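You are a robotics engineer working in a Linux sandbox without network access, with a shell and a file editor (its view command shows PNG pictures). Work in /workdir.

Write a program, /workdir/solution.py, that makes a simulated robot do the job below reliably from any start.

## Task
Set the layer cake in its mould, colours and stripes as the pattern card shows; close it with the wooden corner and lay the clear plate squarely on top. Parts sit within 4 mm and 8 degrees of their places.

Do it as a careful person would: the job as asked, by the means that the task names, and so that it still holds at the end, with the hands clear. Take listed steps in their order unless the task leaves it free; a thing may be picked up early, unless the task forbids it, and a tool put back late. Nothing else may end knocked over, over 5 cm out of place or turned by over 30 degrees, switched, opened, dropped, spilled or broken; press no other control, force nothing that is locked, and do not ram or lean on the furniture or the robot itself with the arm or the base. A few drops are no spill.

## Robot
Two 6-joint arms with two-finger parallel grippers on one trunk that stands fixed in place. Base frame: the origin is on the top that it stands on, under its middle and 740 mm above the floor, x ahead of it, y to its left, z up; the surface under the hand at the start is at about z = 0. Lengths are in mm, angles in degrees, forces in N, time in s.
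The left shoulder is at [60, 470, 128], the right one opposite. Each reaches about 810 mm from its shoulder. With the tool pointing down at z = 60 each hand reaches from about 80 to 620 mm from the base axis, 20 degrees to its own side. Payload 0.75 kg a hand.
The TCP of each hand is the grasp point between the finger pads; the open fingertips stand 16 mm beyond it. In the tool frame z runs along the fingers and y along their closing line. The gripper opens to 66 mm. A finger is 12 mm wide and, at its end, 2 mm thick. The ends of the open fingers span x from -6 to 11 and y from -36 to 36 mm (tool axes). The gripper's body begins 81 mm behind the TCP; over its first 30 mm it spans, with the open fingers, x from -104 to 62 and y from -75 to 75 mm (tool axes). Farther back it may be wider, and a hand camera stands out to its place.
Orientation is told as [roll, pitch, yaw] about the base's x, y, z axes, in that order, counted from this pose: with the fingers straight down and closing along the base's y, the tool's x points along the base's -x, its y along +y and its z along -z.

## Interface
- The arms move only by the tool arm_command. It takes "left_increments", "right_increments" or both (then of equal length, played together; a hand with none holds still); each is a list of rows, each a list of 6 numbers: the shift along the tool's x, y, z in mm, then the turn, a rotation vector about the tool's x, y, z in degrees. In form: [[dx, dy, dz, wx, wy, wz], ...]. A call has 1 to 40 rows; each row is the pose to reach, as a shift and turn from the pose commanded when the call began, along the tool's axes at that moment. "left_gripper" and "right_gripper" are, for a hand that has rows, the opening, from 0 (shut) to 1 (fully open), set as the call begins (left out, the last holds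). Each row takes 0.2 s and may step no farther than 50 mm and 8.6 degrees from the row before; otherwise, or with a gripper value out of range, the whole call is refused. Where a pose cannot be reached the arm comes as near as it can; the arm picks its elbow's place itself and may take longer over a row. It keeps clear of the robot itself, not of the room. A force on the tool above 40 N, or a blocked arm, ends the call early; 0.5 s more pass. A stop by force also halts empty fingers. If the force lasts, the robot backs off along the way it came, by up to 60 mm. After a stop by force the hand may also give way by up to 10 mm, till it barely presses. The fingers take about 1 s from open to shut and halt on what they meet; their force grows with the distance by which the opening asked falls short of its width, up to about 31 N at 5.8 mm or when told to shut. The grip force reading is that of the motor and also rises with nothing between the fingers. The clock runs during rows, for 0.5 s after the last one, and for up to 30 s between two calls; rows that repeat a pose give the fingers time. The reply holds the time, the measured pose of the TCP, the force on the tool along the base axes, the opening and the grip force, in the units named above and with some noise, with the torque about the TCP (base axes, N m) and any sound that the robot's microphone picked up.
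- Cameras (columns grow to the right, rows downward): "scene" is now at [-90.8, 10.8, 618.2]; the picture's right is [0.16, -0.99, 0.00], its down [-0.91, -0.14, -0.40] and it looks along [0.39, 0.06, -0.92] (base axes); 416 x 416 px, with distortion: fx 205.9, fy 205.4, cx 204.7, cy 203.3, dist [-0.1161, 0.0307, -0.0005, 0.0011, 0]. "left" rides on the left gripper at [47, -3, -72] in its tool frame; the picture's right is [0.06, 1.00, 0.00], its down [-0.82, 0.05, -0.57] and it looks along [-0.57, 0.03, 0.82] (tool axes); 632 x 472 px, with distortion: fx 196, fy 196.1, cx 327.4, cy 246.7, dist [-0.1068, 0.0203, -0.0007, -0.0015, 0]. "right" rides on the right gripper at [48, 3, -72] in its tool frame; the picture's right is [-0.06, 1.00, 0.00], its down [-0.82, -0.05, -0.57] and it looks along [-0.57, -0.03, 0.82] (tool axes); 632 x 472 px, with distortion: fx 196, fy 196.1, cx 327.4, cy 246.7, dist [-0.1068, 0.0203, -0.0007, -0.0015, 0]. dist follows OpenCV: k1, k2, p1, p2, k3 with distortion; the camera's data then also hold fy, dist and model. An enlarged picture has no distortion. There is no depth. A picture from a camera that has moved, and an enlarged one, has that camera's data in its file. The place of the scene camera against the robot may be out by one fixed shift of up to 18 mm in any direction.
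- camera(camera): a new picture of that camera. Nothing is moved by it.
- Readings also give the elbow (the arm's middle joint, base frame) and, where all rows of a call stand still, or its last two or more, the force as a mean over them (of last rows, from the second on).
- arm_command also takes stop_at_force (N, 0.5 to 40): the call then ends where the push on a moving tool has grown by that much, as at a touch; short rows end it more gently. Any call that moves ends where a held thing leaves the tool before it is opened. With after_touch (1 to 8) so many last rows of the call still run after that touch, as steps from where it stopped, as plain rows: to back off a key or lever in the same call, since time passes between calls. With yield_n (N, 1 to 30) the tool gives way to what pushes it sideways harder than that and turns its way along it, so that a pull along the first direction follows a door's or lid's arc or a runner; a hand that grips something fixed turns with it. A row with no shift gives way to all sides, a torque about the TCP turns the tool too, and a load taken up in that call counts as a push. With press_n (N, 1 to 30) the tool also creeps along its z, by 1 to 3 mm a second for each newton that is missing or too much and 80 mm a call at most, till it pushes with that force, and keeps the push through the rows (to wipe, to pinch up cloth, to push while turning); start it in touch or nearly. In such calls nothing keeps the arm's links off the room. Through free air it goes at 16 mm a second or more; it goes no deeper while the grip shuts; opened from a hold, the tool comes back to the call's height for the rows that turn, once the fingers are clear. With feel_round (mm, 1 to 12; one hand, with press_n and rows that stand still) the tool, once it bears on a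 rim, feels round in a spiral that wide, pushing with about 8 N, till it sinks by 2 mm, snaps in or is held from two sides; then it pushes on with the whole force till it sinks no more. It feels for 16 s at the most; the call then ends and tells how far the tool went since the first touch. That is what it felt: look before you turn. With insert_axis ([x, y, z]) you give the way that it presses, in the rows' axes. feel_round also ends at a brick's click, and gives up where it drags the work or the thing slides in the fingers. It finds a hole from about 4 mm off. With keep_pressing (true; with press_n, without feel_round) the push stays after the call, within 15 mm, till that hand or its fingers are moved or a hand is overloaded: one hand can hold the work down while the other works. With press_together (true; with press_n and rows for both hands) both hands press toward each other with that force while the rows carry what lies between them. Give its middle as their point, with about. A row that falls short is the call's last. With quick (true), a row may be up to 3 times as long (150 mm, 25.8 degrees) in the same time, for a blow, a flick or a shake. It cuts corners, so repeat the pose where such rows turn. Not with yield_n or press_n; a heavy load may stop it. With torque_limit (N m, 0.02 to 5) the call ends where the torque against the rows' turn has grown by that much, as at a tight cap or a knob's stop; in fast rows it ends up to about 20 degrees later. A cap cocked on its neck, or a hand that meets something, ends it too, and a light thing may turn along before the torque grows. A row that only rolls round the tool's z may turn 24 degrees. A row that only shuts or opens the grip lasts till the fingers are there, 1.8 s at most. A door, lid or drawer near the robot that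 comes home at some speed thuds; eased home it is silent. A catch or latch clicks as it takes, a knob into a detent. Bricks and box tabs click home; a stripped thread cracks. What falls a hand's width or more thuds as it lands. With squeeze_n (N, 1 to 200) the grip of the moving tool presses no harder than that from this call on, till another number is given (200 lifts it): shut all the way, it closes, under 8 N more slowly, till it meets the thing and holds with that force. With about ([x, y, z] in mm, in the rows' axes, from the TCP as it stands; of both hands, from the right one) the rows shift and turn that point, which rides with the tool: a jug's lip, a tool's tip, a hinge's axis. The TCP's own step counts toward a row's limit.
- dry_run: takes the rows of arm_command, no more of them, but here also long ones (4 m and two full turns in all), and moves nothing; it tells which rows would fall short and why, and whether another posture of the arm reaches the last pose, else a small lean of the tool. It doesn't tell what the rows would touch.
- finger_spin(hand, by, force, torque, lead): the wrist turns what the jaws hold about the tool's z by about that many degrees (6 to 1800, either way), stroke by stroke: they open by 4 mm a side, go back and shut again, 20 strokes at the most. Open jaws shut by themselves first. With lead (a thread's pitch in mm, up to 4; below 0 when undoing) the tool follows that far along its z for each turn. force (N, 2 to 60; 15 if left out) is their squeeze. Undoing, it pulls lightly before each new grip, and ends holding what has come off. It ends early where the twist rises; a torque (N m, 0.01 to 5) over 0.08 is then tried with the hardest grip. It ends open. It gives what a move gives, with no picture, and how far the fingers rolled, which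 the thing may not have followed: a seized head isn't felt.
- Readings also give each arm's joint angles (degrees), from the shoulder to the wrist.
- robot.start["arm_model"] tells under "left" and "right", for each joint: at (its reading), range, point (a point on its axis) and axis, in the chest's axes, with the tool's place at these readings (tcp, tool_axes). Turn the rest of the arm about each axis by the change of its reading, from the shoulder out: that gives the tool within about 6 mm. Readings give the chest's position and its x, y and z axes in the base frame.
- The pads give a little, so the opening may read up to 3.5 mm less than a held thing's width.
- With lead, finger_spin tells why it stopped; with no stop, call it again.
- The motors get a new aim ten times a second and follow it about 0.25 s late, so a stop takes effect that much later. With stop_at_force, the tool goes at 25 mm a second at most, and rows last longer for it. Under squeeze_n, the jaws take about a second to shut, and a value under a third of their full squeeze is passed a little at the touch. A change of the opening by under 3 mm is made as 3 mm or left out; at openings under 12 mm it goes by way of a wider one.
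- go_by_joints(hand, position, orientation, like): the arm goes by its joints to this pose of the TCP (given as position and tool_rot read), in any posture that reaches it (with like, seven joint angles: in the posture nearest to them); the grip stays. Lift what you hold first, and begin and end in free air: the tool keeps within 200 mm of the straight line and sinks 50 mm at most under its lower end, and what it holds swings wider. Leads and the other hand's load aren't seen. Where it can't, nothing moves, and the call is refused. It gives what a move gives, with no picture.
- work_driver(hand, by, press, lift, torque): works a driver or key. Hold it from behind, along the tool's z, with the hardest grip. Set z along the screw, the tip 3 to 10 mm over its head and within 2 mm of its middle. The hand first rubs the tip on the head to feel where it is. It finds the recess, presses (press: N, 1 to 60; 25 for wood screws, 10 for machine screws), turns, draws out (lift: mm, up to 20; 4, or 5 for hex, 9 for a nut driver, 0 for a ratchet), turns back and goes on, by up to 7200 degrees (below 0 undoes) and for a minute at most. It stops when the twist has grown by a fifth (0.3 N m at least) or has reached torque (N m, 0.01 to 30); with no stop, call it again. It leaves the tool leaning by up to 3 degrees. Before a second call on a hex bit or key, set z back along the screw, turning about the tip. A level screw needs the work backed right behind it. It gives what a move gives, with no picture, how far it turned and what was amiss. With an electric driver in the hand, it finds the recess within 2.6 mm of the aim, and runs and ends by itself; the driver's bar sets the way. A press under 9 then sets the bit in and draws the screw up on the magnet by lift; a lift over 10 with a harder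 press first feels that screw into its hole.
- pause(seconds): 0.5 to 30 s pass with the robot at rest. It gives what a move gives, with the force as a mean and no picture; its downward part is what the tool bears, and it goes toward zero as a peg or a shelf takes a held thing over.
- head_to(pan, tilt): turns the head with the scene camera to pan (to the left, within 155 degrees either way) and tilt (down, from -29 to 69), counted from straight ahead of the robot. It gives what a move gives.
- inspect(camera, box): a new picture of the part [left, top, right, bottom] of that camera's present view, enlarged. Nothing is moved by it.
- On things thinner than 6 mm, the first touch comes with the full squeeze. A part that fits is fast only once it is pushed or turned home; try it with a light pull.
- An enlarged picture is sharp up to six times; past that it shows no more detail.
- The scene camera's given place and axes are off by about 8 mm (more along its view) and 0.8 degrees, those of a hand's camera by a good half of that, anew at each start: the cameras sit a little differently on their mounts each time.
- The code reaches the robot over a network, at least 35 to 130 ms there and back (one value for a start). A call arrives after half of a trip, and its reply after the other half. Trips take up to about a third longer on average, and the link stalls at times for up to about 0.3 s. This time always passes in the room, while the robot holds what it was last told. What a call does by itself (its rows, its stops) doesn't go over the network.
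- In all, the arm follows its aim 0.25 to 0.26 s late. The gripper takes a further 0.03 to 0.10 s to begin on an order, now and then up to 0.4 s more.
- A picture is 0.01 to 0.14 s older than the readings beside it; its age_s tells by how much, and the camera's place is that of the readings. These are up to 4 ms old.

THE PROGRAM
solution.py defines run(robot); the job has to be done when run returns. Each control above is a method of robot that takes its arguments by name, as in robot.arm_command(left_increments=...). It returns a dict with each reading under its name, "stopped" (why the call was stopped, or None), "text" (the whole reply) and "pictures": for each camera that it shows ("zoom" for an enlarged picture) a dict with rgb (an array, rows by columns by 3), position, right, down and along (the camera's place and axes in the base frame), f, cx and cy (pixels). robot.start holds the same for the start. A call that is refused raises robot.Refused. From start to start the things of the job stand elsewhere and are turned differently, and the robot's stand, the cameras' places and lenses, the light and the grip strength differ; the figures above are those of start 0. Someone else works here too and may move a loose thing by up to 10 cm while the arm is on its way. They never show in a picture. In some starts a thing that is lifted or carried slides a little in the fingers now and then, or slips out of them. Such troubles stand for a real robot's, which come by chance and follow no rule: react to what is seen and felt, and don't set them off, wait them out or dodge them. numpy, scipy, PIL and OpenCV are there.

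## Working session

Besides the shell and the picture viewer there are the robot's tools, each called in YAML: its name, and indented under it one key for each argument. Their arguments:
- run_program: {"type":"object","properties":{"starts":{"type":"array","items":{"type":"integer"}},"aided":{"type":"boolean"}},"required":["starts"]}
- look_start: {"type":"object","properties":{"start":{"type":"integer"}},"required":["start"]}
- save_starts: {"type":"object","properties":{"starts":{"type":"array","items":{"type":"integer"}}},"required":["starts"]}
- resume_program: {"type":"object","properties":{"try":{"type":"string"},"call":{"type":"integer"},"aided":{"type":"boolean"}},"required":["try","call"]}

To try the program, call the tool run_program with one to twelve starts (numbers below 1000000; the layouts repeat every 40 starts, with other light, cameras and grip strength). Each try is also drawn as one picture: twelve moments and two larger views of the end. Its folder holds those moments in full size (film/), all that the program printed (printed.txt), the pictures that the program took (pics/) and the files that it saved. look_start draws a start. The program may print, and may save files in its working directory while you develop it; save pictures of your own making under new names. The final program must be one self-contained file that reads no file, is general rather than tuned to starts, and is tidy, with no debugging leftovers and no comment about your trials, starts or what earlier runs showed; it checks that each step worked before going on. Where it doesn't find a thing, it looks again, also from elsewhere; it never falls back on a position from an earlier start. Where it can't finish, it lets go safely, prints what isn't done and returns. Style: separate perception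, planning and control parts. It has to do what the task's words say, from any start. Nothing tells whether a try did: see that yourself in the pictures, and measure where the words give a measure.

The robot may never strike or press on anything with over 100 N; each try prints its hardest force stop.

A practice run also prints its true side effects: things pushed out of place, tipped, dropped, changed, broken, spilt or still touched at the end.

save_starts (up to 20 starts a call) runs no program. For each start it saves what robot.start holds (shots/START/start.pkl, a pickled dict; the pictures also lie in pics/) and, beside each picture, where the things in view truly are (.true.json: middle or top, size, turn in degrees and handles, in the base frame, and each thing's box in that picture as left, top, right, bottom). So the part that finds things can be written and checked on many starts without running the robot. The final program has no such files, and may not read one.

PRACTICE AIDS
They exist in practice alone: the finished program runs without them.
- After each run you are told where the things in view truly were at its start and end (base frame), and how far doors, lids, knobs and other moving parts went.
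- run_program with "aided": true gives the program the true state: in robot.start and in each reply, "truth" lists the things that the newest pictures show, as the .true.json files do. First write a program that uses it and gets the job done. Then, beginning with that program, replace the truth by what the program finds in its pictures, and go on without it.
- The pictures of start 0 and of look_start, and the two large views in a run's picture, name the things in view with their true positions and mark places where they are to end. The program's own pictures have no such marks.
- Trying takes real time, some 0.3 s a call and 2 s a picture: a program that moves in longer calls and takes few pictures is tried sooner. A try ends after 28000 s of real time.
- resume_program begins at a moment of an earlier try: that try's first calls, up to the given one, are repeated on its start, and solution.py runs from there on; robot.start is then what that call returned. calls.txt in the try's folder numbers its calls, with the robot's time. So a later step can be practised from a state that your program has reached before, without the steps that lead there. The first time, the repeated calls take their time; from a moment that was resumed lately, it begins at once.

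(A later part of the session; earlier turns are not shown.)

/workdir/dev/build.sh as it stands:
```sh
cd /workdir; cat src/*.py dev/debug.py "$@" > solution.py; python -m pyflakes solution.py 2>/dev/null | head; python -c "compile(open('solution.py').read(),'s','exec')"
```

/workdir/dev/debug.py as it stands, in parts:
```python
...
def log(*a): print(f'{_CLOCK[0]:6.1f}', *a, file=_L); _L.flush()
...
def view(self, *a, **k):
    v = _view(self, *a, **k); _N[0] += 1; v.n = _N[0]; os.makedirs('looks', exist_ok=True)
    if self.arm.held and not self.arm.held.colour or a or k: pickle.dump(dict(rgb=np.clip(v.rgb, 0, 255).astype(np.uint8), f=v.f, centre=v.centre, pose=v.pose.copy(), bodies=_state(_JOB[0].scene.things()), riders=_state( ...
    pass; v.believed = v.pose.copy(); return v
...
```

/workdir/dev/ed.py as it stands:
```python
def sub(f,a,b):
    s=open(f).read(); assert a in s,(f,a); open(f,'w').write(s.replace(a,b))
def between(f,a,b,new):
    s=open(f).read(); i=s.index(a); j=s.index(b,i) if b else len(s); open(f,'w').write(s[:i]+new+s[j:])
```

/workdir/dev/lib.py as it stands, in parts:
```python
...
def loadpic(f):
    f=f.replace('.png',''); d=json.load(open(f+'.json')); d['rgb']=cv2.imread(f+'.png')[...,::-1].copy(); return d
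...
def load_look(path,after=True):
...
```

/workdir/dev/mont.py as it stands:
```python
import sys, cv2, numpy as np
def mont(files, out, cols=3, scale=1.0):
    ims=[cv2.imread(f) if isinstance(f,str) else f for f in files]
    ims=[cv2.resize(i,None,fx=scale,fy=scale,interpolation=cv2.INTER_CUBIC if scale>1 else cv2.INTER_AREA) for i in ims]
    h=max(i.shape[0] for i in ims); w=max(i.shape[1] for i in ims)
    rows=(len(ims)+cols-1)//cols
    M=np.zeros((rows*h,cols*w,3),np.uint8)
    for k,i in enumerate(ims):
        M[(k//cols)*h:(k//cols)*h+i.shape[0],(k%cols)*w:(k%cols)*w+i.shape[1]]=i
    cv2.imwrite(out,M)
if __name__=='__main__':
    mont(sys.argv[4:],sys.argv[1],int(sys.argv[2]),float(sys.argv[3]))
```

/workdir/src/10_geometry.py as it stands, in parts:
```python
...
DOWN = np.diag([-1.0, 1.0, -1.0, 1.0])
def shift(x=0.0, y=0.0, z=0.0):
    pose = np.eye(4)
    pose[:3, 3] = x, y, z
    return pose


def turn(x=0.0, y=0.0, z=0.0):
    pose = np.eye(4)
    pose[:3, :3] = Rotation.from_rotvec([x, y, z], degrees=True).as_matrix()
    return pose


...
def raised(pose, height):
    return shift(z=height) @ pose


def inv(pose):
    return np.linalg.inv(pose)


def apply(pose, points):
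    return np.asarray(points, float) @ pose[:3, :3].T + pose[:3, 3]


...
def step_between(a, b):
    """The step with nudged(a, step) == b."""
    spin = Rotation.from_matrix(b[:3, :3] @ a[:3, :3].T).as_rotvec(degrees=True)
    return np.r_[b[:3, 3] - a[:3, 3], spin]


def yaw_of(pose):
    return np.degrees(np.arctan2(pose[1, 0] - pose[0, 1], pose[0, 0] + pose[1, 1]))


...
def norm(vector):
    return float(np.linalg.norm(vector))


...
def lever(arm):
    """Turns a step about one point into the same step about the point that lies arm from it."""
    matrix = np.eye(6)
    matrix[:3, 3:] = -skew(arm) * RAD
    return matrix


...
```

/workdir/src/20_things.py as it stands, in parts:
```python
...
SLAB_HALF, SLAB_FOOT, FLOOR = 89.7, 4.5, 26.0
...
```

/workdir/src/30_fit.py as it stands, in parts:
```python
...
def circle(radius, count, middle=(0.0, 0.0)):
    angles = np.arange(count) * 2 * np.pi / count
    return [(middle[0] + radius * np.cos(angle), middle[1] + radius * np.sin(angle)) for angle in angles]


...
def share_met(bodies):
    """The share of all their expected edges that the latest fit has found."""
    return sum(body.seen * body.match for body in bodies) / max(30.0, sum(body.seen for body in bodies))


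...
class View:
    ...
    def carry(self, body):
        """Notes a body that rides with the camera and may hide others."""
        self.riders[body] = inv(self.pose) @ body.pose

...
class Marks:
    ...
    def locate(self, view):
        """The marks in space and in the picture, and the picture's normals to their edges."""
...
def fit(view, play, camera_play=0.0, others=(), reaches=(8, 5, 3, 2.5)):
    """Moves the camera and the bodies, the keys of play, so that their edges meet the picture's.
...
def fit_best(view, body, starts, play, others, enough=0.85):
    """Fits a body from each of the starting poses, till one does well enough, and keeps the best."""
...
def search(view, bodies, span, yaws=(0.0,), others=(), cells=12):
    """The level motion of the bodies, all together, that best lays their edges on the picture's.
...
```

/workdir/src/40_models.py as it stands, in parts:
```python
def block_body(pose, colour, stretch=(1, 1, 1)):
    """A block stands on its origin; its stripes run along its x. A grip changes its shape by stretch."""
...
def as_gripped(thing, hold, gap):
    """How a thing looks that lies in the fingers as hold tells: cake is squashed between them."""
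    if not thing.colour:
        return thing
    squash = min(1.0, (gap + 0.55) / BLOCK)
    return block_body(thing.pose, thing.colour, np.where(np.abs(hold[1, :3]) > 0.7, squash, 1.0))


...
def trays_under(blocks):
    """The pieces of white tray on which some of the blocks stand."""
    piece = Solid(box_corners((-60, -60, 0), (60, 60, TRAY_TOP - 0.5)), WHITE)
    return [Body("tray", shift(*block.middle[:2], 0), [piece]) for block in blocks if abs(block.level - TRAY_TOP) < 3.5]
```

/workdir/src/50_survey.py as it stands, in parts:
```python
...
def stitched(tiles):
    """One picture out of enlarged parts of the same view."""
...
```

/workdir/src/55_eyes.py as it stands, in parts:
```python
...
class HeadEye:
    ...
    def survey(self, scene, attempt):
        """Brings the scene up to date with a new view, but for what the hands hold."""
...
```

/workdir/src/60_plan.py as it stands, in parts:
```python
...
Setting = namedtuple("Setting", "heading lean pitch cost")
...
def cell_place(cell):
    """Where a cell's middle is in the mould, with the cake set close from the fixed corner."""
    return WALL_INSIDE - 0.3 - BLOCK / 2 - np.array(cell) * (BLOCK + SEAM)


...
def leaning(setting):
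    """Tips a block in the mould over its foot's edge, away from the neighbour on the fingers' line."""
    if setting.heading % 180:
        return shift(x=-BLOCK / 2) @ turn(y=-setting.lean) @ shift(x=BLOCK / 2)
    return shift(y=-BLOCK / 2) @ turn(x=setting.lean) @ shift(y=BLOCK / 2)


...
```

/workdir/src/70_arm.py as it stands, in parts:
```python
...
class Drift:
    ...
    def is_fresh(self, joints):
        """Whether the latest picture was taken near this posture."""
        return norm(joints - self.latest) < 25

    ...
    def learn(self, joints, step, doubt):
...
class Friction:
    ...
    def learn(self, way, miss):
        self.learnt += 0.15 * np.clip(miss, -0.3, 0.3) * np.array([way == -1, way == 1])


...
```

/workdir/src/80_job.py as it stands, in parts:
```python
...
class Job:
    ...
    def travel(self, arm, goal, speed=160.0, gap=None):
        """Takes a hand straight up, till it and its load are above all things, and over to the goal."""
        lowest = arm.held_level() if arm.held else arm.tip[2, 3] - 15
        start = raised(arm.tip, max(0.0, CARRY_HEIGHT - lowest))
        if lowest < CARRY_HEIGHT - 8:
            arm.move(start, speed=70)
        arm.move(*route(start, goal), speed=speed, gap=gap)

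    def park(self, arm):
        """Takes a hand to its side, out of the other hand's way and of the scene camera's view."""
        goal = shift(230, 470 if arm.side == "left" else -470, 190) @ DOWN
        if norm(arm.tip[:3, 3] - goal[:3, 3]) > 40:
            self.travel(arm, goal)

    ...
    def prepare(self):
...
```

```bash
cd /workdir && cat > dev/rel.py <<'E'
from lib import *
import re
rows=[]
for d in sorted(sum((glob.glob('/workdir/runs/'+a+'*') for a in sys.argv[1:]),[])):
    looks=[];times=[]
    for l in open(d+'/log.txt'):
        m=re.search(r'PLAN \((\d), (\d)\) (\w+) (\w+).*pickyaw (\S+) (\(.*?\))',l)
        if m: plan=m.groups()
        m=re.search(r'look (\d+) . ok=1',l)
        if m: looks.append(int(m.group(1))); times.append(float(l.split()[0]))
        m=re.search(r'SET \w+ block (\d) \[(.*?)\] lean (\S+) yaw (\S+) m=(\S+)/',l)
        if m:
            p=np.array(m.group(2).split(),float); cell=(int(plan[0]),int(plan[1])); st=Setting(*eval(plan[5]),0)
            v,B,R,dd=load_look(f'{d}/looks/{looks[-2]:03d}.pkl'); b=R[1]; b.pose=inv(B[0].pose)@b.pose
            T=b.pose@turn(z=-90*round(yaw_of(b.pose)/90))@inv(leaning(st)); ax=0 if st.heading%180 else 1
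            rows.append((int(d.split('start')[1]),*cell,plan[2]=='left',st.heading,st.lean,times[-2]-times[-3],b.level-FLOOR,*(T[:2,3]-cell_place(cell))[[ax,1-ax]],*(p[:2]-T[:2,3])[[ax,1-ax]]))
r=np.array(rows,float); np.save('/workdir/dev/rel.npy',r)
print('start r c left head lean time level | off along, across | change along, across')
print(r[(np.abs(r[:,-2:]).max(1)>1.3)|(r[:,8:10].min(1)<-1.8)])
for lean in (0,12):
    q=r[r[:,5]==lean]
    for lo,hi in ((-5,0),(0,.7),(.7,1.4),(1.4,2),(2,9)):
        s=q[(q[:,7]>=lo)&(q[:,7]<hi)]
        if len(s): print(lean,(lo,hi),len(s),s[:,-4:].mean(0),s[:,-4:].std(0))
print(np.percentile(r[:,6],[10,25,50,75,90]))
E
cd dev; python rel.py 021
```

```text
start r c left head lean time level | off along, across | change along, across
[[ 13.     0.     2.     0.    90.     0.     8.6    1.61   0.63  -0.67  -0.64   1.34]
 [ 13.     1.     2.     1.     0.    12.     1.4    1.67   0.3   -0.16  -1.82  -0.16]
 [ 13.     1.     3.     0.     0.    12.    10.9    1.3   -3.55   0.38  -0.17  -0.46]
 [ 13.     2.     3.     1.   270.    12.     4.7    1.21  -0.03  -0.96   0.15   1.47]
 [ 14.     1.     1.     0.     0.    12.     2.3    1.37  -0.02  -0.14  -1.46  -0.53]
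 [ 14.     2.     2.     0.     0.    12.    10.7    0.92   1.12  -0.83  -1.66  -0.28]
 [ 15.     0.     0.     1.    90.     0.    10.4   -0.63   0.67   1.62  -1.05  -2.08]
 [ 15.     1.     1.     0.     0.    12.    10.5    4.68   0.48   0.78  -5.48  -0.42]
 [ 15.     1.     2.     1.     0.    12.    10.2    3.06  -5.1   -0.08  -0.28   0.01]
 [ 15.     1.     3.     0.     0.    12.    10.5    1.13  -5.15   0.29   0.12  -0.13]
 [ 15.     2.     3.     1.   270.    12.     1.6    0.93   0.66  -1.    -0.42   2.25]
 [ 16.     1.     2.     1.     0.    12.    10.3    0.93  -0.22  -1.2   -2.24   0.37]
 [ 16.     1.     3.     0.     0.    12.     2.5    1.29  -1.84   0.39   0.21  -0.17]
 [ 16.     3.     3.     0.    90.    12.     3.8    0.81   0.09   0.53  -3.95  -0.78]
 [ 17.     1.     1.     0.     0.    12.    10.9    1.05  -2.86  -1.08  -1.23  -0.19]
 [ 17.     1.     2.     0.     0.    12.     7.8    0.26  -4.03   0.35  -0.76  -0.62]
 [ 17.     1.     3.     0.     0.    12.     3.5    0.97  -4.09   0.37  -1.15  -1.22]
 [ 17.     2.     2.     0.     0.    12.    11.1    3.04  -0.41  -0.15  -2.64   0.8 ]
 [ 17.     2.     3.     0.     0.    12.     1.8    1.85  -2.5   -0.1   -0.31   0.35]
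 [ 18.     1.     2.     0.     0.    12.     8.2    1.5    0.07   0.37  -1.42  -0.12]
 [ 18.     3.     2.     0.     0.    12.     6.5    0.76   0.52   0.03  -1.87  -0.13]
 [ 19.     0.     1.     0.   270.     0.    10.1    0.96   1.    -2.19  -1.03   1.22]
 [ 19.     1.     1.     0.     0.    12.    10.1    5.15   1.08   0.25  -5.18  -0.6 ]
 [ 19.     1.     2.     0.     0.    12.     9.9    2.54  -1.94   0.2   -1.71  -0.27]
 [ 19.     1.     3.     0.     0.    12.    10.2    0.9   -2.69  -1.21  -0.16  -0.19]
 [ 20.     0.     1.     0.    90.     0.    10.9    1.46   0.31   0.68  -0.35  -2.11]
 [ 20.     0.     2.     1.    90.     0.     4.5    0.92   0.02  -1.84  -0.14   0.3 ]
 [ 20.     3.     2.     0.     0.    12.     2.9    1.79  -0.22  -0.23  -2.56   0.46]
 [ 20.     3.     3.     1.   270.    12.    11.2    1.75   1.13  -4.3   -0.75   1.98]
 [ 21.     0.     2.     0.    90.     0.     2.1    0.94  -0.21  -2.01   0.    -0.06]
 [ 21.     0.     3.     0.    90.     0.     6.     0.96   0.01  -2.33   0.17  -1.65]
 [ 21.     1.     2.     0.     0.    12.    10.     2.69  -0.79   0.44  -2.45  -0.25]
 [ 21.     1.     3.     0.     0.    12.     1.3    0.68  -2.25  -0.04  -0.1    0.26]
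 [ 21.     2.     3.     1.   270.    12.    10.2    5.55   1.61  -2.13  -2.15   1.28]
 [ 21.     3.     1.     1.   270.    12.    10.2    3.22   0.62   0.56  -1.41  -0.23]
 [ 23.     0.     2.     1.   270.     0.     1.3    1.53   0.21  -0.86  -0.02   1.84]
 [ 23.     0.     3.     0.    90.     0.     5.5    1.07  -0.39  -0.62   0.4   -2.31]]
0 (-5, 0) 5 [ 0.24  0.16 -0.41 -0.66] [0.28 1.11 0.32 0.72]
0 (0, 0.7) 18 [ 0.17 -0.22 -0.39  0.03] [0.46 0.56 0.33 0.38]
0 (0.7, 1.4) 31 [-0.03 -0.53 -0.22 -0.12] [0.34 0.82 0.28 0.68]
0 (1.4, 2) 13 [-0.1  -0.22 -0.19  0.11] [0.39 0.4  0.35 0.94]
0 (2, 9) 10 [-0.57  0.04 -0.2   0.2 ] [0.34 0.39 0.34 0.4 ]
12 (-5, 0) 1 [-0.05 -0.46 -1.25 -0.63] [0. 0. 0. 0.]
12 (0, 0.7) 16 [-0.38  0.19 -0.27 -0.05] [1.19 0.27 0.4  0.35]
12 (0.7, 1.4) 40 [-0.48 -0.14 -0.42  0.08] [1.34 0.54 0.89 0.63]
12 (1.4, 2) 18 [-0.12 -0.27 -0.53  0.15] [0.78 1.05 0.7  0.53]
12 (2, 9) 20 [-0.11 -0.26 -1.3   0.19] [1.36 0.76 1.59 0.49]
[ 1.5   2.77  5.55 10.2  10.79]
```

```bash
cd /workdir && cat > dev/e5.py <<'E'

def run(robot):
    job = Job(robot); job.prepare(); job.survey()
    arm = job.arms[0]
    job.travel(arm, shift(290, 0, 110) @ turn(y=-35) @ DOWN)
    job.eyes[arm].view(wide=True)
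    for k, box in enumerate([[200,100,460,295],[200,200,460,395]]):
        robot.inspect(camera='left', box=box)
    for x in (220, 290, 360):
        for y in (170, 230, 290): robot.inspect(camera='left', box=[x, y, x + 108, y + 81])
    job.park(arm)
E
sh dev/build.sh dev/e5.py
```

```text
(no output)
```

run_program:
  starts: [21]

```text
start 21: the program ran to its end; ended at 32 s after 29 calls; force stops 0; side effects: none; picture: runs/022_start21/film.png
truly, at the start (base frame, mm): cake mould middle [233.0, -58.0, 26.0], turned -85.0 degrees; striped cake block middle [257.0, 222.0, 27.0], turned 10.0 degrees; striped cake block middle [298.0, -406.0, 27.0], turned -89.0 degrees; striped cake block middle [332.0, 102.0, 27.0], turned -88.0 degrees; striped cake block middle [252.0, 285.0, 27.0], turned 14.0 degrees; striped cake block middle [327.0, 165.0, 27.0], turned -82.0 degrees; striped cake block middle [242.0, -276.0, 27.0], turned -98.0 degrees; striped cake block middle [267.0, 97.0, 27.0], turned 8.0 degrees; striped cake block middle [307.0, -280.0, 27.0], turned 5.0 degrees; striped cake block middle [312.0, -218.0, 27.0], turned -100.0 degrees; striped cake block middle [232.0, -401.0, 27.0], turned -100.0 degrees; striped cake block middle [246.0, -213.0, 27.0], turned -7.0 degrees; striped cake block middle [303.0, -343.0, 27.0], turned -95.0 degrees; striped cake block middle [323.0, 228.0, 27.0], turned -78.0 degrees; striped cake block middle [262.0, 160.0, 27.0], turned -77.0 degrees; striped cake block middle [318.0, 290.0, 27.0], turned -81.0 degrees
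truly, at the end (base frame, mm): cake mould middle [233.0, -58.0, 26.0], turned -85.0 degrees; striped cake block middle [257.0, 222.0, 27.0], turned 10.0 degrees; striped cake block middle [298.0, -406.0, 27.0], turned -89.0 degrees; striped cake block middle [332.0, 102.0, 27.0], turned -88.0 degrees; striped cake block middle [252.0, 285.0, 27.0], turned 14.0 degrees; striped cake block middle [327.0, 165.0, 27.0], turned -82.0 degrees; striped cake block middle [242.0, -276.0, 27.0], turned -98.0 degrees; striped cake block middle [267.0, 97.0, 27.0], turned 8.0 degrees; striped cake block middle [307.0, -280.0, 27.0], turned 5.0 degrees; striped cake block middle [312.0, -218.0, 27.0], turned -100.0 degrees; striped cake block middle [232.0, -401.0, 27.0], turned -100.0 degrees; striped cake block middle [246.0, -213.0, 27.0], turned -7.0 degrees; striped cake block middle [303.0, -343.0, 27.0], turned -95.0 degrees; striped cake block middle [323.0, 228.0, 27.0], turned -78.0 degrees; striped cake block middle [262.0, 160.0, 27.0], turned -77.0 degrees; striped cake block middle [318.0, 290.0, 27.0], turned -81.0 degrees
```

```bash
cd /workdir && ls runs/022_start21/pics/*zoom*.png | tail -12 | xargs python dev/mont.py view/a.png 4 0.5; ls runs/022_start21/pics/*zoom*.png | tail -12 | head -3
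```

```text
runs/022_start21/pics/020_zoom.png
runs/022_start21/pics/021_zoom.png
runs/022_start21/pics/022_zoom.png
```

View /workdir/view/a.png

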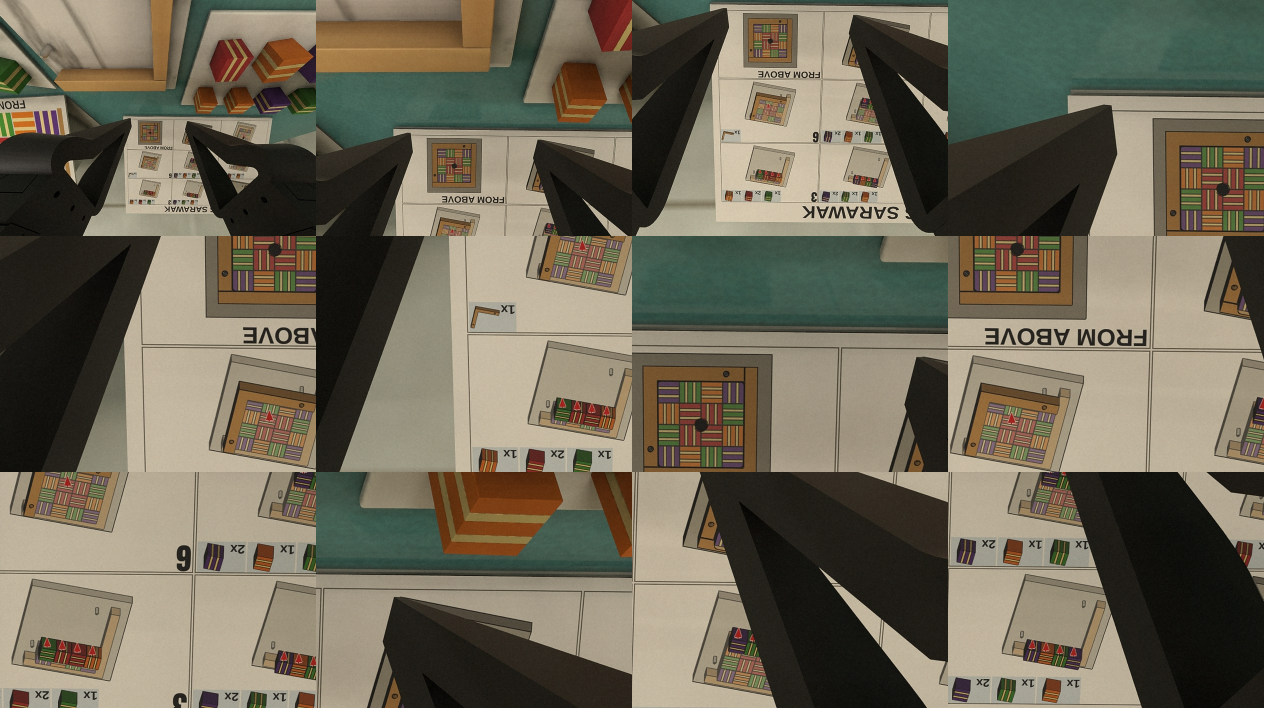

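```bash
cd /workdir/dev && python - <<'E'
from lib import *
T=[loadpic(f'../runs/022_start21/pics/{n:03d}_zoom') for n in (23,24,26,27)]
P=stitched(T); im=P['rgb'].astype(np.uint8); g=cv2.GaussianBlur(im.astype(np.float32).mean(2),(0,0),1)
m=(g<105).astype(np.uint8); m=cv2.morphologyEx(m,cv2.MORPH_CLOSE,np.ones((9,9))); m=cv2.morphologyEx(m,cv2.MORPH_OPEN,np.ones((9,9)))
n,lab=cv2.connectedComponents(m); pts=np.argwhere(lab==lab[380,560])[:,::-1]
c=np.float32([pts[(pts@w).argmax()] for w in ((-1,-1),(1,-1),(1,1),(-1,1))]); print(c)
H=cv2.getPerspectiveTransform(c,np.float32([(950,950),(50,950),(50,50),(950,50)]))
W=cv2.warpPerspective(im,H,(1000,1000),flags=cv2.INTER_CUBIC); cv2.imwrite('../view/a.png',cv2.resize(W[...,::-1],None,fx=.7,fy=.7))
from scipy.signal import find_peaks
G=W.astype(float)
def peaks(p,prom):
    p=gaussian_filter1d(p,1.5); i=find_peaks(p,prominence=prom)[0]; return ((i-500)/5).round(1)
for lo,hi,ax in ((250,330,0),(390,440,0),(530,600,0),(670,750,0),(250,330,1),(390,440,1),(530,600,1),(670,750,1)):
    s=(G[lo:hi].mean(0) if ax==0 else G[:,lo:hi].mean(1))
    print(ax,lo,'cream',[x for x in peaks(s[:,1],14) if abs(x)<56],'dark',[x for x in peaks(-s.sum(1),30) if abs(x)>54])
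E
```

```text
[[409. 237.]
 [689. 239.]
 [685. 514.]
 [412. 512.]]
0 250 cream [np.float64(-29.6), np.float64(-22.6), np.float64(-19.0), np.float64(-12.6), np.float64(-8.6), np.float64(-4.8), np.float64(25.4), np.float64(36.0), np.float64(46.0), np.float64(49.6)] dark [np.float64(-89.6), np.float64(-71.6), np.float64(-55.2), np.float64(55.0), np.float64(65.8), np.float64(73.6), np.float64(89.4)]
0 390 cream [np.float64(-50.0), np.float64(-46.4), np.float64(-39.8), np.float64(-36.2), np.float64(-32.6), np.float64(-25.8), np.float64(8.4), np.float64(18.6), np.float64(25.6), np.float64(52.6)] dark [np.float64(-89.6), np.float64(-71.8), np.float64(-55.2), np.float64(55.0), np.float64(73.6), np.float64(89.4)]
0 530 cream [np.float64(-53.0), np.float64(-22.4), np.float64(-19.0), np.float64(-8.8), np.float64(25.4), np.float64(32.2), np.float64(36.0), np.float64(42.6), np.float64(46.2), np.float64(49.6)] dark [np.float64(-89.6), np.float64(-71.8), np.float64(-55.2), np.float64(55.0), np.float64(73.6), np.float64(89.4)]
0 670 cream [np.float64(-46.6), np.float64(-36.2), np.float64(-2.2), np.float64(2.0), np.float64(8.6), np.float64(15.0), np.float64(18.6), np.float64(25.4), np.float64(52.8)] dark [np.float64(-89.6), np.float64(-71.8), np.float64(-55.4), np.float64(55.0), np.float64(73.6), np.float64(89.4)]
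1 250 cream [np.float64(-47.4), np.float64(-37.2), np.float64(-33.6), np.float64(-26.4), np.float64(4.0), np.float64(7.8), np.float64(14.4), np.float64(18.2), np.float64(24.8), np.float64(52.6)] dark [np.float64(-90.6), np.float64(-72.8), np.float64(-56.2), np.float64(54.6), np.float64(73.4), np.float64(89.4), np.float64(99.0)]
1 390 cream [np.float64(-53.6), np.float64(-19.6), np.float64(-9.4), np.float64(1.2), np.float64(32.0), np.float64(35.8), np.float64(42.4), np.float64(46.0), np.float64(52.6)] dark [np.float64(-90.6), np.float64(-72.6), np.float64(-56.0), np.float64(54.8), np.float64(73.4), np.float64(89.4), np.float64(99.2)]
1 530 cream [np.float64(-53.8), np.float64(-47.2), np.float64(-43.6), np.float64(-37.0), np.float64(-33.2), np.float64(-26.4), np.float64(8.2), np.float64(18.4), np.float64(25.4), np.float64(52.6)] dark [np.float64(-90.6), np.float64(-72.6), np.float64(-56.0), np.float64(55.0), np.float64(73.6), np.float64(89.6)]
1 670 cream [np.float64(-53.8), np.float64(-26.0), np.float64(-19.4), np.float64(-15.6), np.float64(-9.2), np.float64(-2.8), np.float64(1.4), np.float64(32.2), np.float64(36.0), np.float64(42.8), np.float64(46.2), np.float64(49.4)] dark [np.float64(-90.4), np.float64(-72.4), np.float64(-55.8), np.float64(55.0), np.float64(73.8), np.float64(89.8)]
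```

View /workdir/view/a.png

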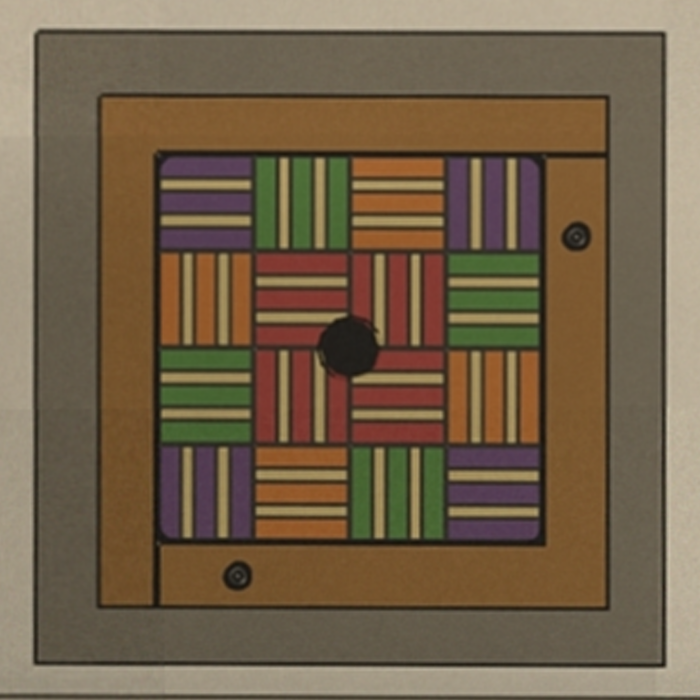

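```bash
cd /workdir && grep -B5 -A3 "^ 688.1" runs/021_start19/log.txt | cut -c1-130;  grep -B5 -A2 "^ 489.9    hold" runs/021_start20/log.txt | cut -c1-130; cd dev; cat > t11.py <<'E'
from lib import *
import time
for run,n in (('22',16),('16',7),('14',23),('15',11),('15',14),('12',50),('16',113),('22',25)):
    out=[]
    for dz in (0,-10,10,-20,20):
        v,B,R,d=load_look(f'../runs/021_start{run}/looks/{n:03d}.pkl',after=False)
        v.pose=raised(v.pose,dz); t=time.time()
        s,m=search(v,B,28,(-6,-3,0,3,6),cells=13); v.pose=inv(m)@v.pose
        fit(v,dict.fromkeys(B,0.0),(6,6,6,2,2,2),trays_under([b for b in B if b.colour]),reaches=(18,14,10,7,5)); fit(v,dict.fromkeys(B,0.0),(6,6,6,2,2,2),trays_under([b for b in B if b.colour]),reaches=(6,4,2.5,2.5))
        out.append((round(s,2),round(share_met(B),2),step_between(d['pose'],v.pose)))
    print(run,n,len(B),[o[:2] for o in out],max(out,key=lambda o:o[1])[2],round(time.time()-t,1))
E
python t11.py
```

```text
 672.1  look 148 r ok=1 m=1.00/193 tip [  63.3 -227.1  107.2] corr [-0.37  2.04 -0.04  0.04 -0.26 -0.17] t=0.1
 673.8  look 149 r ok=1 m=1.00/241 tip [  64.2 -228.1   42.1] corr [-0.28 -0.23 -0.37  0.37  0.1   0.11] t=0.1
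 674.9  look 150 r ok=1 m=1.00/271 tip [  63.9 -228.5   24.6] corr [-0.19  0.2   0.07 -0.21  0.14  0.04] t=0.1
 680.5   grip 0 -> 17.4 21.0
 681.5    hold ok=1 m=1.00/265 change [-0.26  0.5  -0.24 -0.11  0.01  0.03] gap 17.4 21.1
 688.1  look 152 r ok=1 m=0.93/132 tip [136.4 -26.8 107.8] corr [ 0.42  0.68  0.36 -0.31 -0.07 -0.32] t=0.4
 688.1    hold ok=1 m=1.00/252 change [-0.49 -0.5   5.24  1.01 -0.32 -0.03] gap 17.4 20.8
 690.0  look 153 r ok=1 m=0.96/213 tip [148.5 -14.8  87.5] corr [ 0.01 -0.16 -0.46  0.11  0.12  0.29] t=0.4
 690.0    hold ok=1 m=0.98/241 change [-0.13  0.04  0.28 -0.18 -0.12 -0.02] gap 17.4 21.4
 691.5  look 154 r ok=1 m=0.98/275 tip [154.8 -11.1  77.5] corr [ 0.16 -0.03 -0.11 -0.01  0.15  0.05] t=0.4
 475.5  look 103 r ok=1 m=0.99/191 tip [ 288.  -348.6  115.6] corr [ 0.22 -0.14 -0.05  0.04  0.05 -0.05] t=0.0
 476.9  look 104 r ok=1 m=0.96/274 tip [ 287.1 -349.2   58.8] corr [-0.28  0.35 -0.24  0.04 -0.1   0.06] t=0.1
 478.2  look 105 r ok=1 m=0.92/299 tip [ 286.8 -349.4   40.1] corr [ 0.   -0.02  0.14 -0.04 -0.01  0.03] t=0.1
 482.2   grip 0 -> 24.6 2.4
 489.9  look 106 r ok=1 m=0.95/507 tip [151.  -99.7 116.5] corr [ 0.06 -0.73  0.03  0.46 -0.08  0.07] t=0.3
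 489.9    hold ok=1 m=0.80/137 change [ 0.79 -0.43  4.    0.36 -0.16  0.22] gap 24.6 1.9
 491.4  look 107 r ok=1 m=0.94/491 tip [149.4 -98.  106.1] corr [-0.22  0.99  0.13 -0.49  0.04 -0.02] t=0.3
 491.4    hold ok=1 m=0.83/137 change [-0.06  0.03  0.19  0.01  0.06  0.04] gap 24.6 2.0
22 16 2 [(0.54, 0.58), (0.46, 0.58), (0.38, 0.53), (0.42, 0.58), (0.25, 0.43)] [17.04 -8.76 -6.52 -0.29  2.31  0.09] 0.2
16 7 1 [(0.69, 0.62), (0.51, 0.63), (0.46, 0.98), (0.42, 0.62), (0.38, 0.62)] [-2.25  3.14 -0.63 -0.16 -0.45  0.29] 0.2
14 23 4 [(0.49, 0.65), (0.33, 0.23), (0.33, 0.26), (0.22, 0.12), (0.26, 0.27)] [ 0.32 -0.55 -0.36  0.03 -0.01 -0.01] 0.3
15 11 1 [(0.62, 0.74), (0.51, 0.74), (0.44, 0.74), (0.35, 0.74), (0.33, 0.53)] [ 1.97 -3.33 -4.04  2.66  0.07  0.69] 0.2
15 14 5 [(0.57, 0.76), (0.34, 0.76), (0.33, 0.76), (0.23, 0.28), (0.24, 0.17)] [-0.15  1.06 -0.21  0.02 -0.03  0.13] 0.3
12 50 7 [(0.49, 0.8), (0.26, 0.23), (0.26, 0.26), (0.17, 0.2), (0.18, 0.2)] [-1.07 -0.55 -0.66  0.03 -0.06  0.08] 0.4
16 113 12 [(0.52, 0.77), (0.19, 0.77), (0.2, 0.77), (0.21, 0.11), (0.15, 0.21)] [ 0.12 -0.07  0.13  0.07  0.06  0.14] 0.5
22 25 2 [(0.58, 0.57), (0.51, 0.57), (0.4, 0.52), (0.43, 0.57), (0.25, 0.92)] [ 6.23 -8.94 -2.19 -0.   -0.35 -0.13] 0.2
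```

```bash
cd /workdir/dev; cat > t12.py <<'E'
from lib import *
import re
from multiprocessing import Pool
def one(a):
    d,looks,plan,p=a
    cell=(int(plan[0]),int(plan[1])); st=Setting(*eval(plan[5]),0); ax=0 if st.heading%180 else 1
    L=[load_look(f'{d}/looks/{n:03d}.pkl') for n in looks]; out=[]
    for mode in ('always','better','tight','first'):
        hold=inv(L[0][2][0].pose)@L[0][2][1].pose
        for k,(v,B,R,dd) in enumerate(L):
            tip=R[0].pose; b=block_body(tip@hold,R[1].colour); b=as_gripped(b,hold,dd['gap']); v.riders={}; v.carry(R[0])
            P=lever(b.place-tip[:3,3])@np.kron(np.eye(2),tip[:3,:3])
            fit(v,{b:0.0},others=B,reaches=(2.5,)); kept=b.match
            if mode=='first' and k and kept>.75: continue
            play=P*((2,1,2,1.5,3,1.5) if mode!='tight' or k==0 or kept<.7 else (.1,.1,.1,.1,.1,.1))
            fit_best(v,b,[tip@hold],play,B)
            if mode!='better' or k==0 or b.match>kept+.04: hold=inv(tip)@b.pose
        T=inv(B[0].pose)@tip@hold; T=T@turn(z=-90*round(yaw_of(T)/90))@inv(leaning(st))
        out.append((p[:2]-T[:2,3])[1-ax])
    return out
jobs=[]
for d in sorted(glob.glob('/workdir/runs/021*')):
    looks=[]
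    for l in open(d+'/log.txt'):
        m=re.search(r'PLAN \((\d), (\d)\) (\w+) (\w+).*pickyaw (\S+) (\(.*?\))',l)
        if m: plan=m.groups()
        m=re.search(r'look (\d+) . ok=1',l)
        if m: looks.append(int(m.group(1)))
        m=re.search(r'SET \w+ block (\d) \[(.*?)\]',l)
        if m: jobs.append((d,looks[-6:-1],plan,np.array(m.group(2).split(),float)))
r=np.array(Pool(2).map(one,jobs)); print(r.mean(0),r.std(0),np.percentile(abs(r),95,axis=0),abs(r).max(0))
for j,x in zip(jobs,r):
    if abs(x).max()>1.5: print(j[0][-2:],j[1][-1],j[2],x)
E
OMP_NUM_THREADS=1 timeout 560 python t12.py
```

```text
[ 0.1  -0.01 -0.05 -0.06] [0.67 0.58 0.48 0.49] [1.56 1.25 0.91 0.92] [2.88 2.79 2.21 2.25]
13 110 ('2', '3', 'left', 'orange', '0', '(270, 12.0, 0)') [1.66 0.56 0.62 0.56]
13 146 ('3', '3', 'left', 'purple', '12', '(270, 12.0, 0)') [1.98 1.88 0.15 0.03]
15 11 ('0', '0', 'left', 'purple', '3', '(90, 0.0, 0)') [-1.99 -2.08 -2.07 -2.08]
15 113 ('2', '3', 'left', 'orange', '1', '(270, 12.0, 0)') [2.15 0.69 0.73 0.69]
19 20 ('0', '1', 'right', 'green', '8', '(270, 0.0, 8)') [1.76 0.96 0.96 0.96]
20 20 ('0', '1', 'right', 'green', '0', '(90, 0.0, 0)') [-2.05 -2.25 -2.21 -2.25]
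20 146 ('3', '3', 'left', 'purple', '11', '(270, 12.0, -8)') [2.   1.51 1.53 1.51]
21 38 ('0', '3', 'right', 'purple', '-87', '(90, 0.0, 0)') [-1.68 -1.04 -1.07 -1.04]
23 29 ('0', '2', 'left', 'orange', '-81', '(270, 0.0, -8)') [ 2.88  2.79 -0.02 -0.07]
```

```bash
cd /workdir && python - <<'E'
exec(open('dev/ed.py').read())
f='src/55_eyes.py'
between(f,"    def locate(self","    def locate_near",'''    def locate(self, view, anchors, play, others=()):
        """Finds the hand's pose against the anchors, then against all things in play, which it refines.

        It tells whether the anchors were where they can be; if not, nothing changes.
        """
        arm, believed = self.arm, view.pose
        rest = [*others, *(body for body in play if body not in anchors)]
        spans = (6,) if arm.drift.is_fresh(arm.joints) else (6, 28, 60)
        if align(view, anchors, rest, spans) < 0.55:
            view.pose = believed
            return False
        fit(view, play, (6, 6, 6, 2, 2, 2), others, (5, 3, 2.5))
        tool = view.pose @ inv(arm.mount)
        to_tool = lever(tool[:3, 3] - view.pose[:3, 3])
        arm.drift.learn(arm.joints, step_between(arm.read, tool), to_tool @ view.doubt @ to_tool.T)
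        return True

''')
f='src/30_fit.py'
open(f,'a').write('''

def align(view, bodies, others, spans):
    """Moves the camera, by up to each span in turn, till the bodies lie on the picture; tells how well they do.

    A slant of the camera looks much like a shift, so each shift is tried with several slants.
    """
    believed, fixed = view.pose, dict.fromkeys(bodies, 0.0)
    middle = np.mean([body.middle for body in bodies], axis=0)
    best = (0.0, believed)
    for span in spans:
        view.pose = believed
        yaws = (0,) if span < 10 else (-6, -3, 0, 3, 6)
        shifted = inv(search(view, bodies, span, yaws, others, cells=int(2 + span / 2.4))[1]) @ believed
        reaches = (8, 5) if span < 10 else (16, 11, 8, 5)
        for slant, play in [((0, 0), 0.3), ((0, 0), 2.0), *((slant, 1.0) for slant in circle(0.5 + span / 12, 4))]:
            view.pose = shift(*middle) @ turn(*slant) @ shift(*-middle) @ shifted
            fit(view, fixed, (6, 6, 6, play, play, 2), others, reaches)
            fit(view, fixed, (6, 6, 6, 2, 2, 2), others, (5, 3, 2.5))
            if norm(apply(believed @ inv(view.pose), middle) - middle) < 4 + 1.3 * span:
                best = max(best, (share_met(bodies), view.pose), key=lambda entry: entry[0])
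            if best[0] > 0.8:
                break
        if best[0] > 0.8:
            break
    view.pose = best[1]
    return best[0]
''')
E
cd dev; cat > t11.py <<'E'
from lib import *
import time,re
from multiprocessing import Pool
def go(run,n,pert=None,spans=(6,28,60)):
    v,B,R,d=load_look(f'../runs/021_start{run}/looks/{n:03d}.pkl',after=pert is not None)
    p0=v.pose.copy(); t=time.time()
    if pert is not None:
        tip=R[0].pose[:3,3]; v.pose=shift(*tip+pert[:3])@turn(*pert[3:])@shift(*-tip)@v.pose
    s=align(v,B,trays_under([b for b in B if b.colour]),spans)
    return run,n,len(B),round(s,2),step_between(p0,v.pose),round(time.time()-t,1)
for run,n in (('22',16),('16',7),('14',23),('15',11),('15',14),('12',50),('16',113),('22',25)): print(*go(run,n))
rng=np.random.default_rng(0)
jobs=[(str(s),n,rng.normal(size=6)*(10,10,6,2.5,2.5,2.5)) for s in range(12,24) for n in (4,7,16)for _ in range(2)]
r=Pool(2).starmap(go,jobs); print(np.mean([x[5] for x in r]),len(r))
for x,j in zip(r,jobs):
    if x[3]<.8 or norm(x[4][:3])>3: print(*x,j[2])
E
OMP_NUM_THREADS=1 python t11.py
```

```text
22 16 2 0.65 [ 5.75  6.67 -2.65  0.08 -0.29  0.03] 2.0
16 7 1 0.98 [-2.24  3.13 -0.64 -0.16 -0.45  0.29] 0.1
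14 23 4 0.65 [ 0.32 -0.55 -0.36  0.03 -0.01 -0.01] 2.3
15 11 1 0.89 [ 0.66  0.24 -0.16  0.14 -0.03  0.01] 0.2
15 14 5 0.76 [-0.15  1.06 -0.21  0.02 -0.03  0.13] 2.5
12 50 7 0.8 [-1.07 -0.55 -0.66  0.03 -0.06  0.08] 2.8
16 113 12 0.77 [ 0.12 -0.07  0.13  0.07  0.06  0.15] 5.2
22 25 2 0.92 [ 6.25 -8.97 -2.21  0.01 -0.35 -0.13] 1.3
0.48055555555555546 72
13 16 2 0.57 [ 6.86 -7.7  10.98  0.07 -0.25  0.02] 1.5 [ -4.36 -11.7   10.44  -1.24   0.82  -0.65]
16 7 1 0.98 [-7.04 -0.69  2.55  0.11 -1.87 -0.32] 0.1 [ 3.01 -1.06 -7.11 -6.    1.28 -0.74]
16 7 1 0.98 [-7.04 -0.71  2.55  0.12 -1.87 -0.32] 0.0 [-5.3  -2.36 10.9  -0.12  0.22 -3.72]
18 7 1 0.71 [-5.6  -8.99 -8.08 -5.12 -2.55 -1.14] 1.2 [-12.56 -11.82 -10.61  -2.41  -7.77  -2.86]
18 16 2 0.61 [-0.65 15.37  0.01 -0.03  0.   -0.01] 1.5 [-3.82 25.52 -1.95 -3.05  0.5  -0.1 ]
22 16 2 0.92 [ 7.43 -9.7  -2.5  -0.   -0.32  0.03] 0.4 [-7.96 -4.87 -5.85 -1.55 -2.51  0.92]
22 16 2 0.92 [ 7.47 -9.78 -2.54  0.02 -0.31  0.03] 0.6 [ 7.95 -4.8  -1.24 -1.45  1.33  0.22]
23 16 2 0.7 [-2.51 11.74 -0.04  0.02  0.02 -0.01] 1.5 [-14.9   13.84   6.5   -0.75   5.27  -0.87]
```

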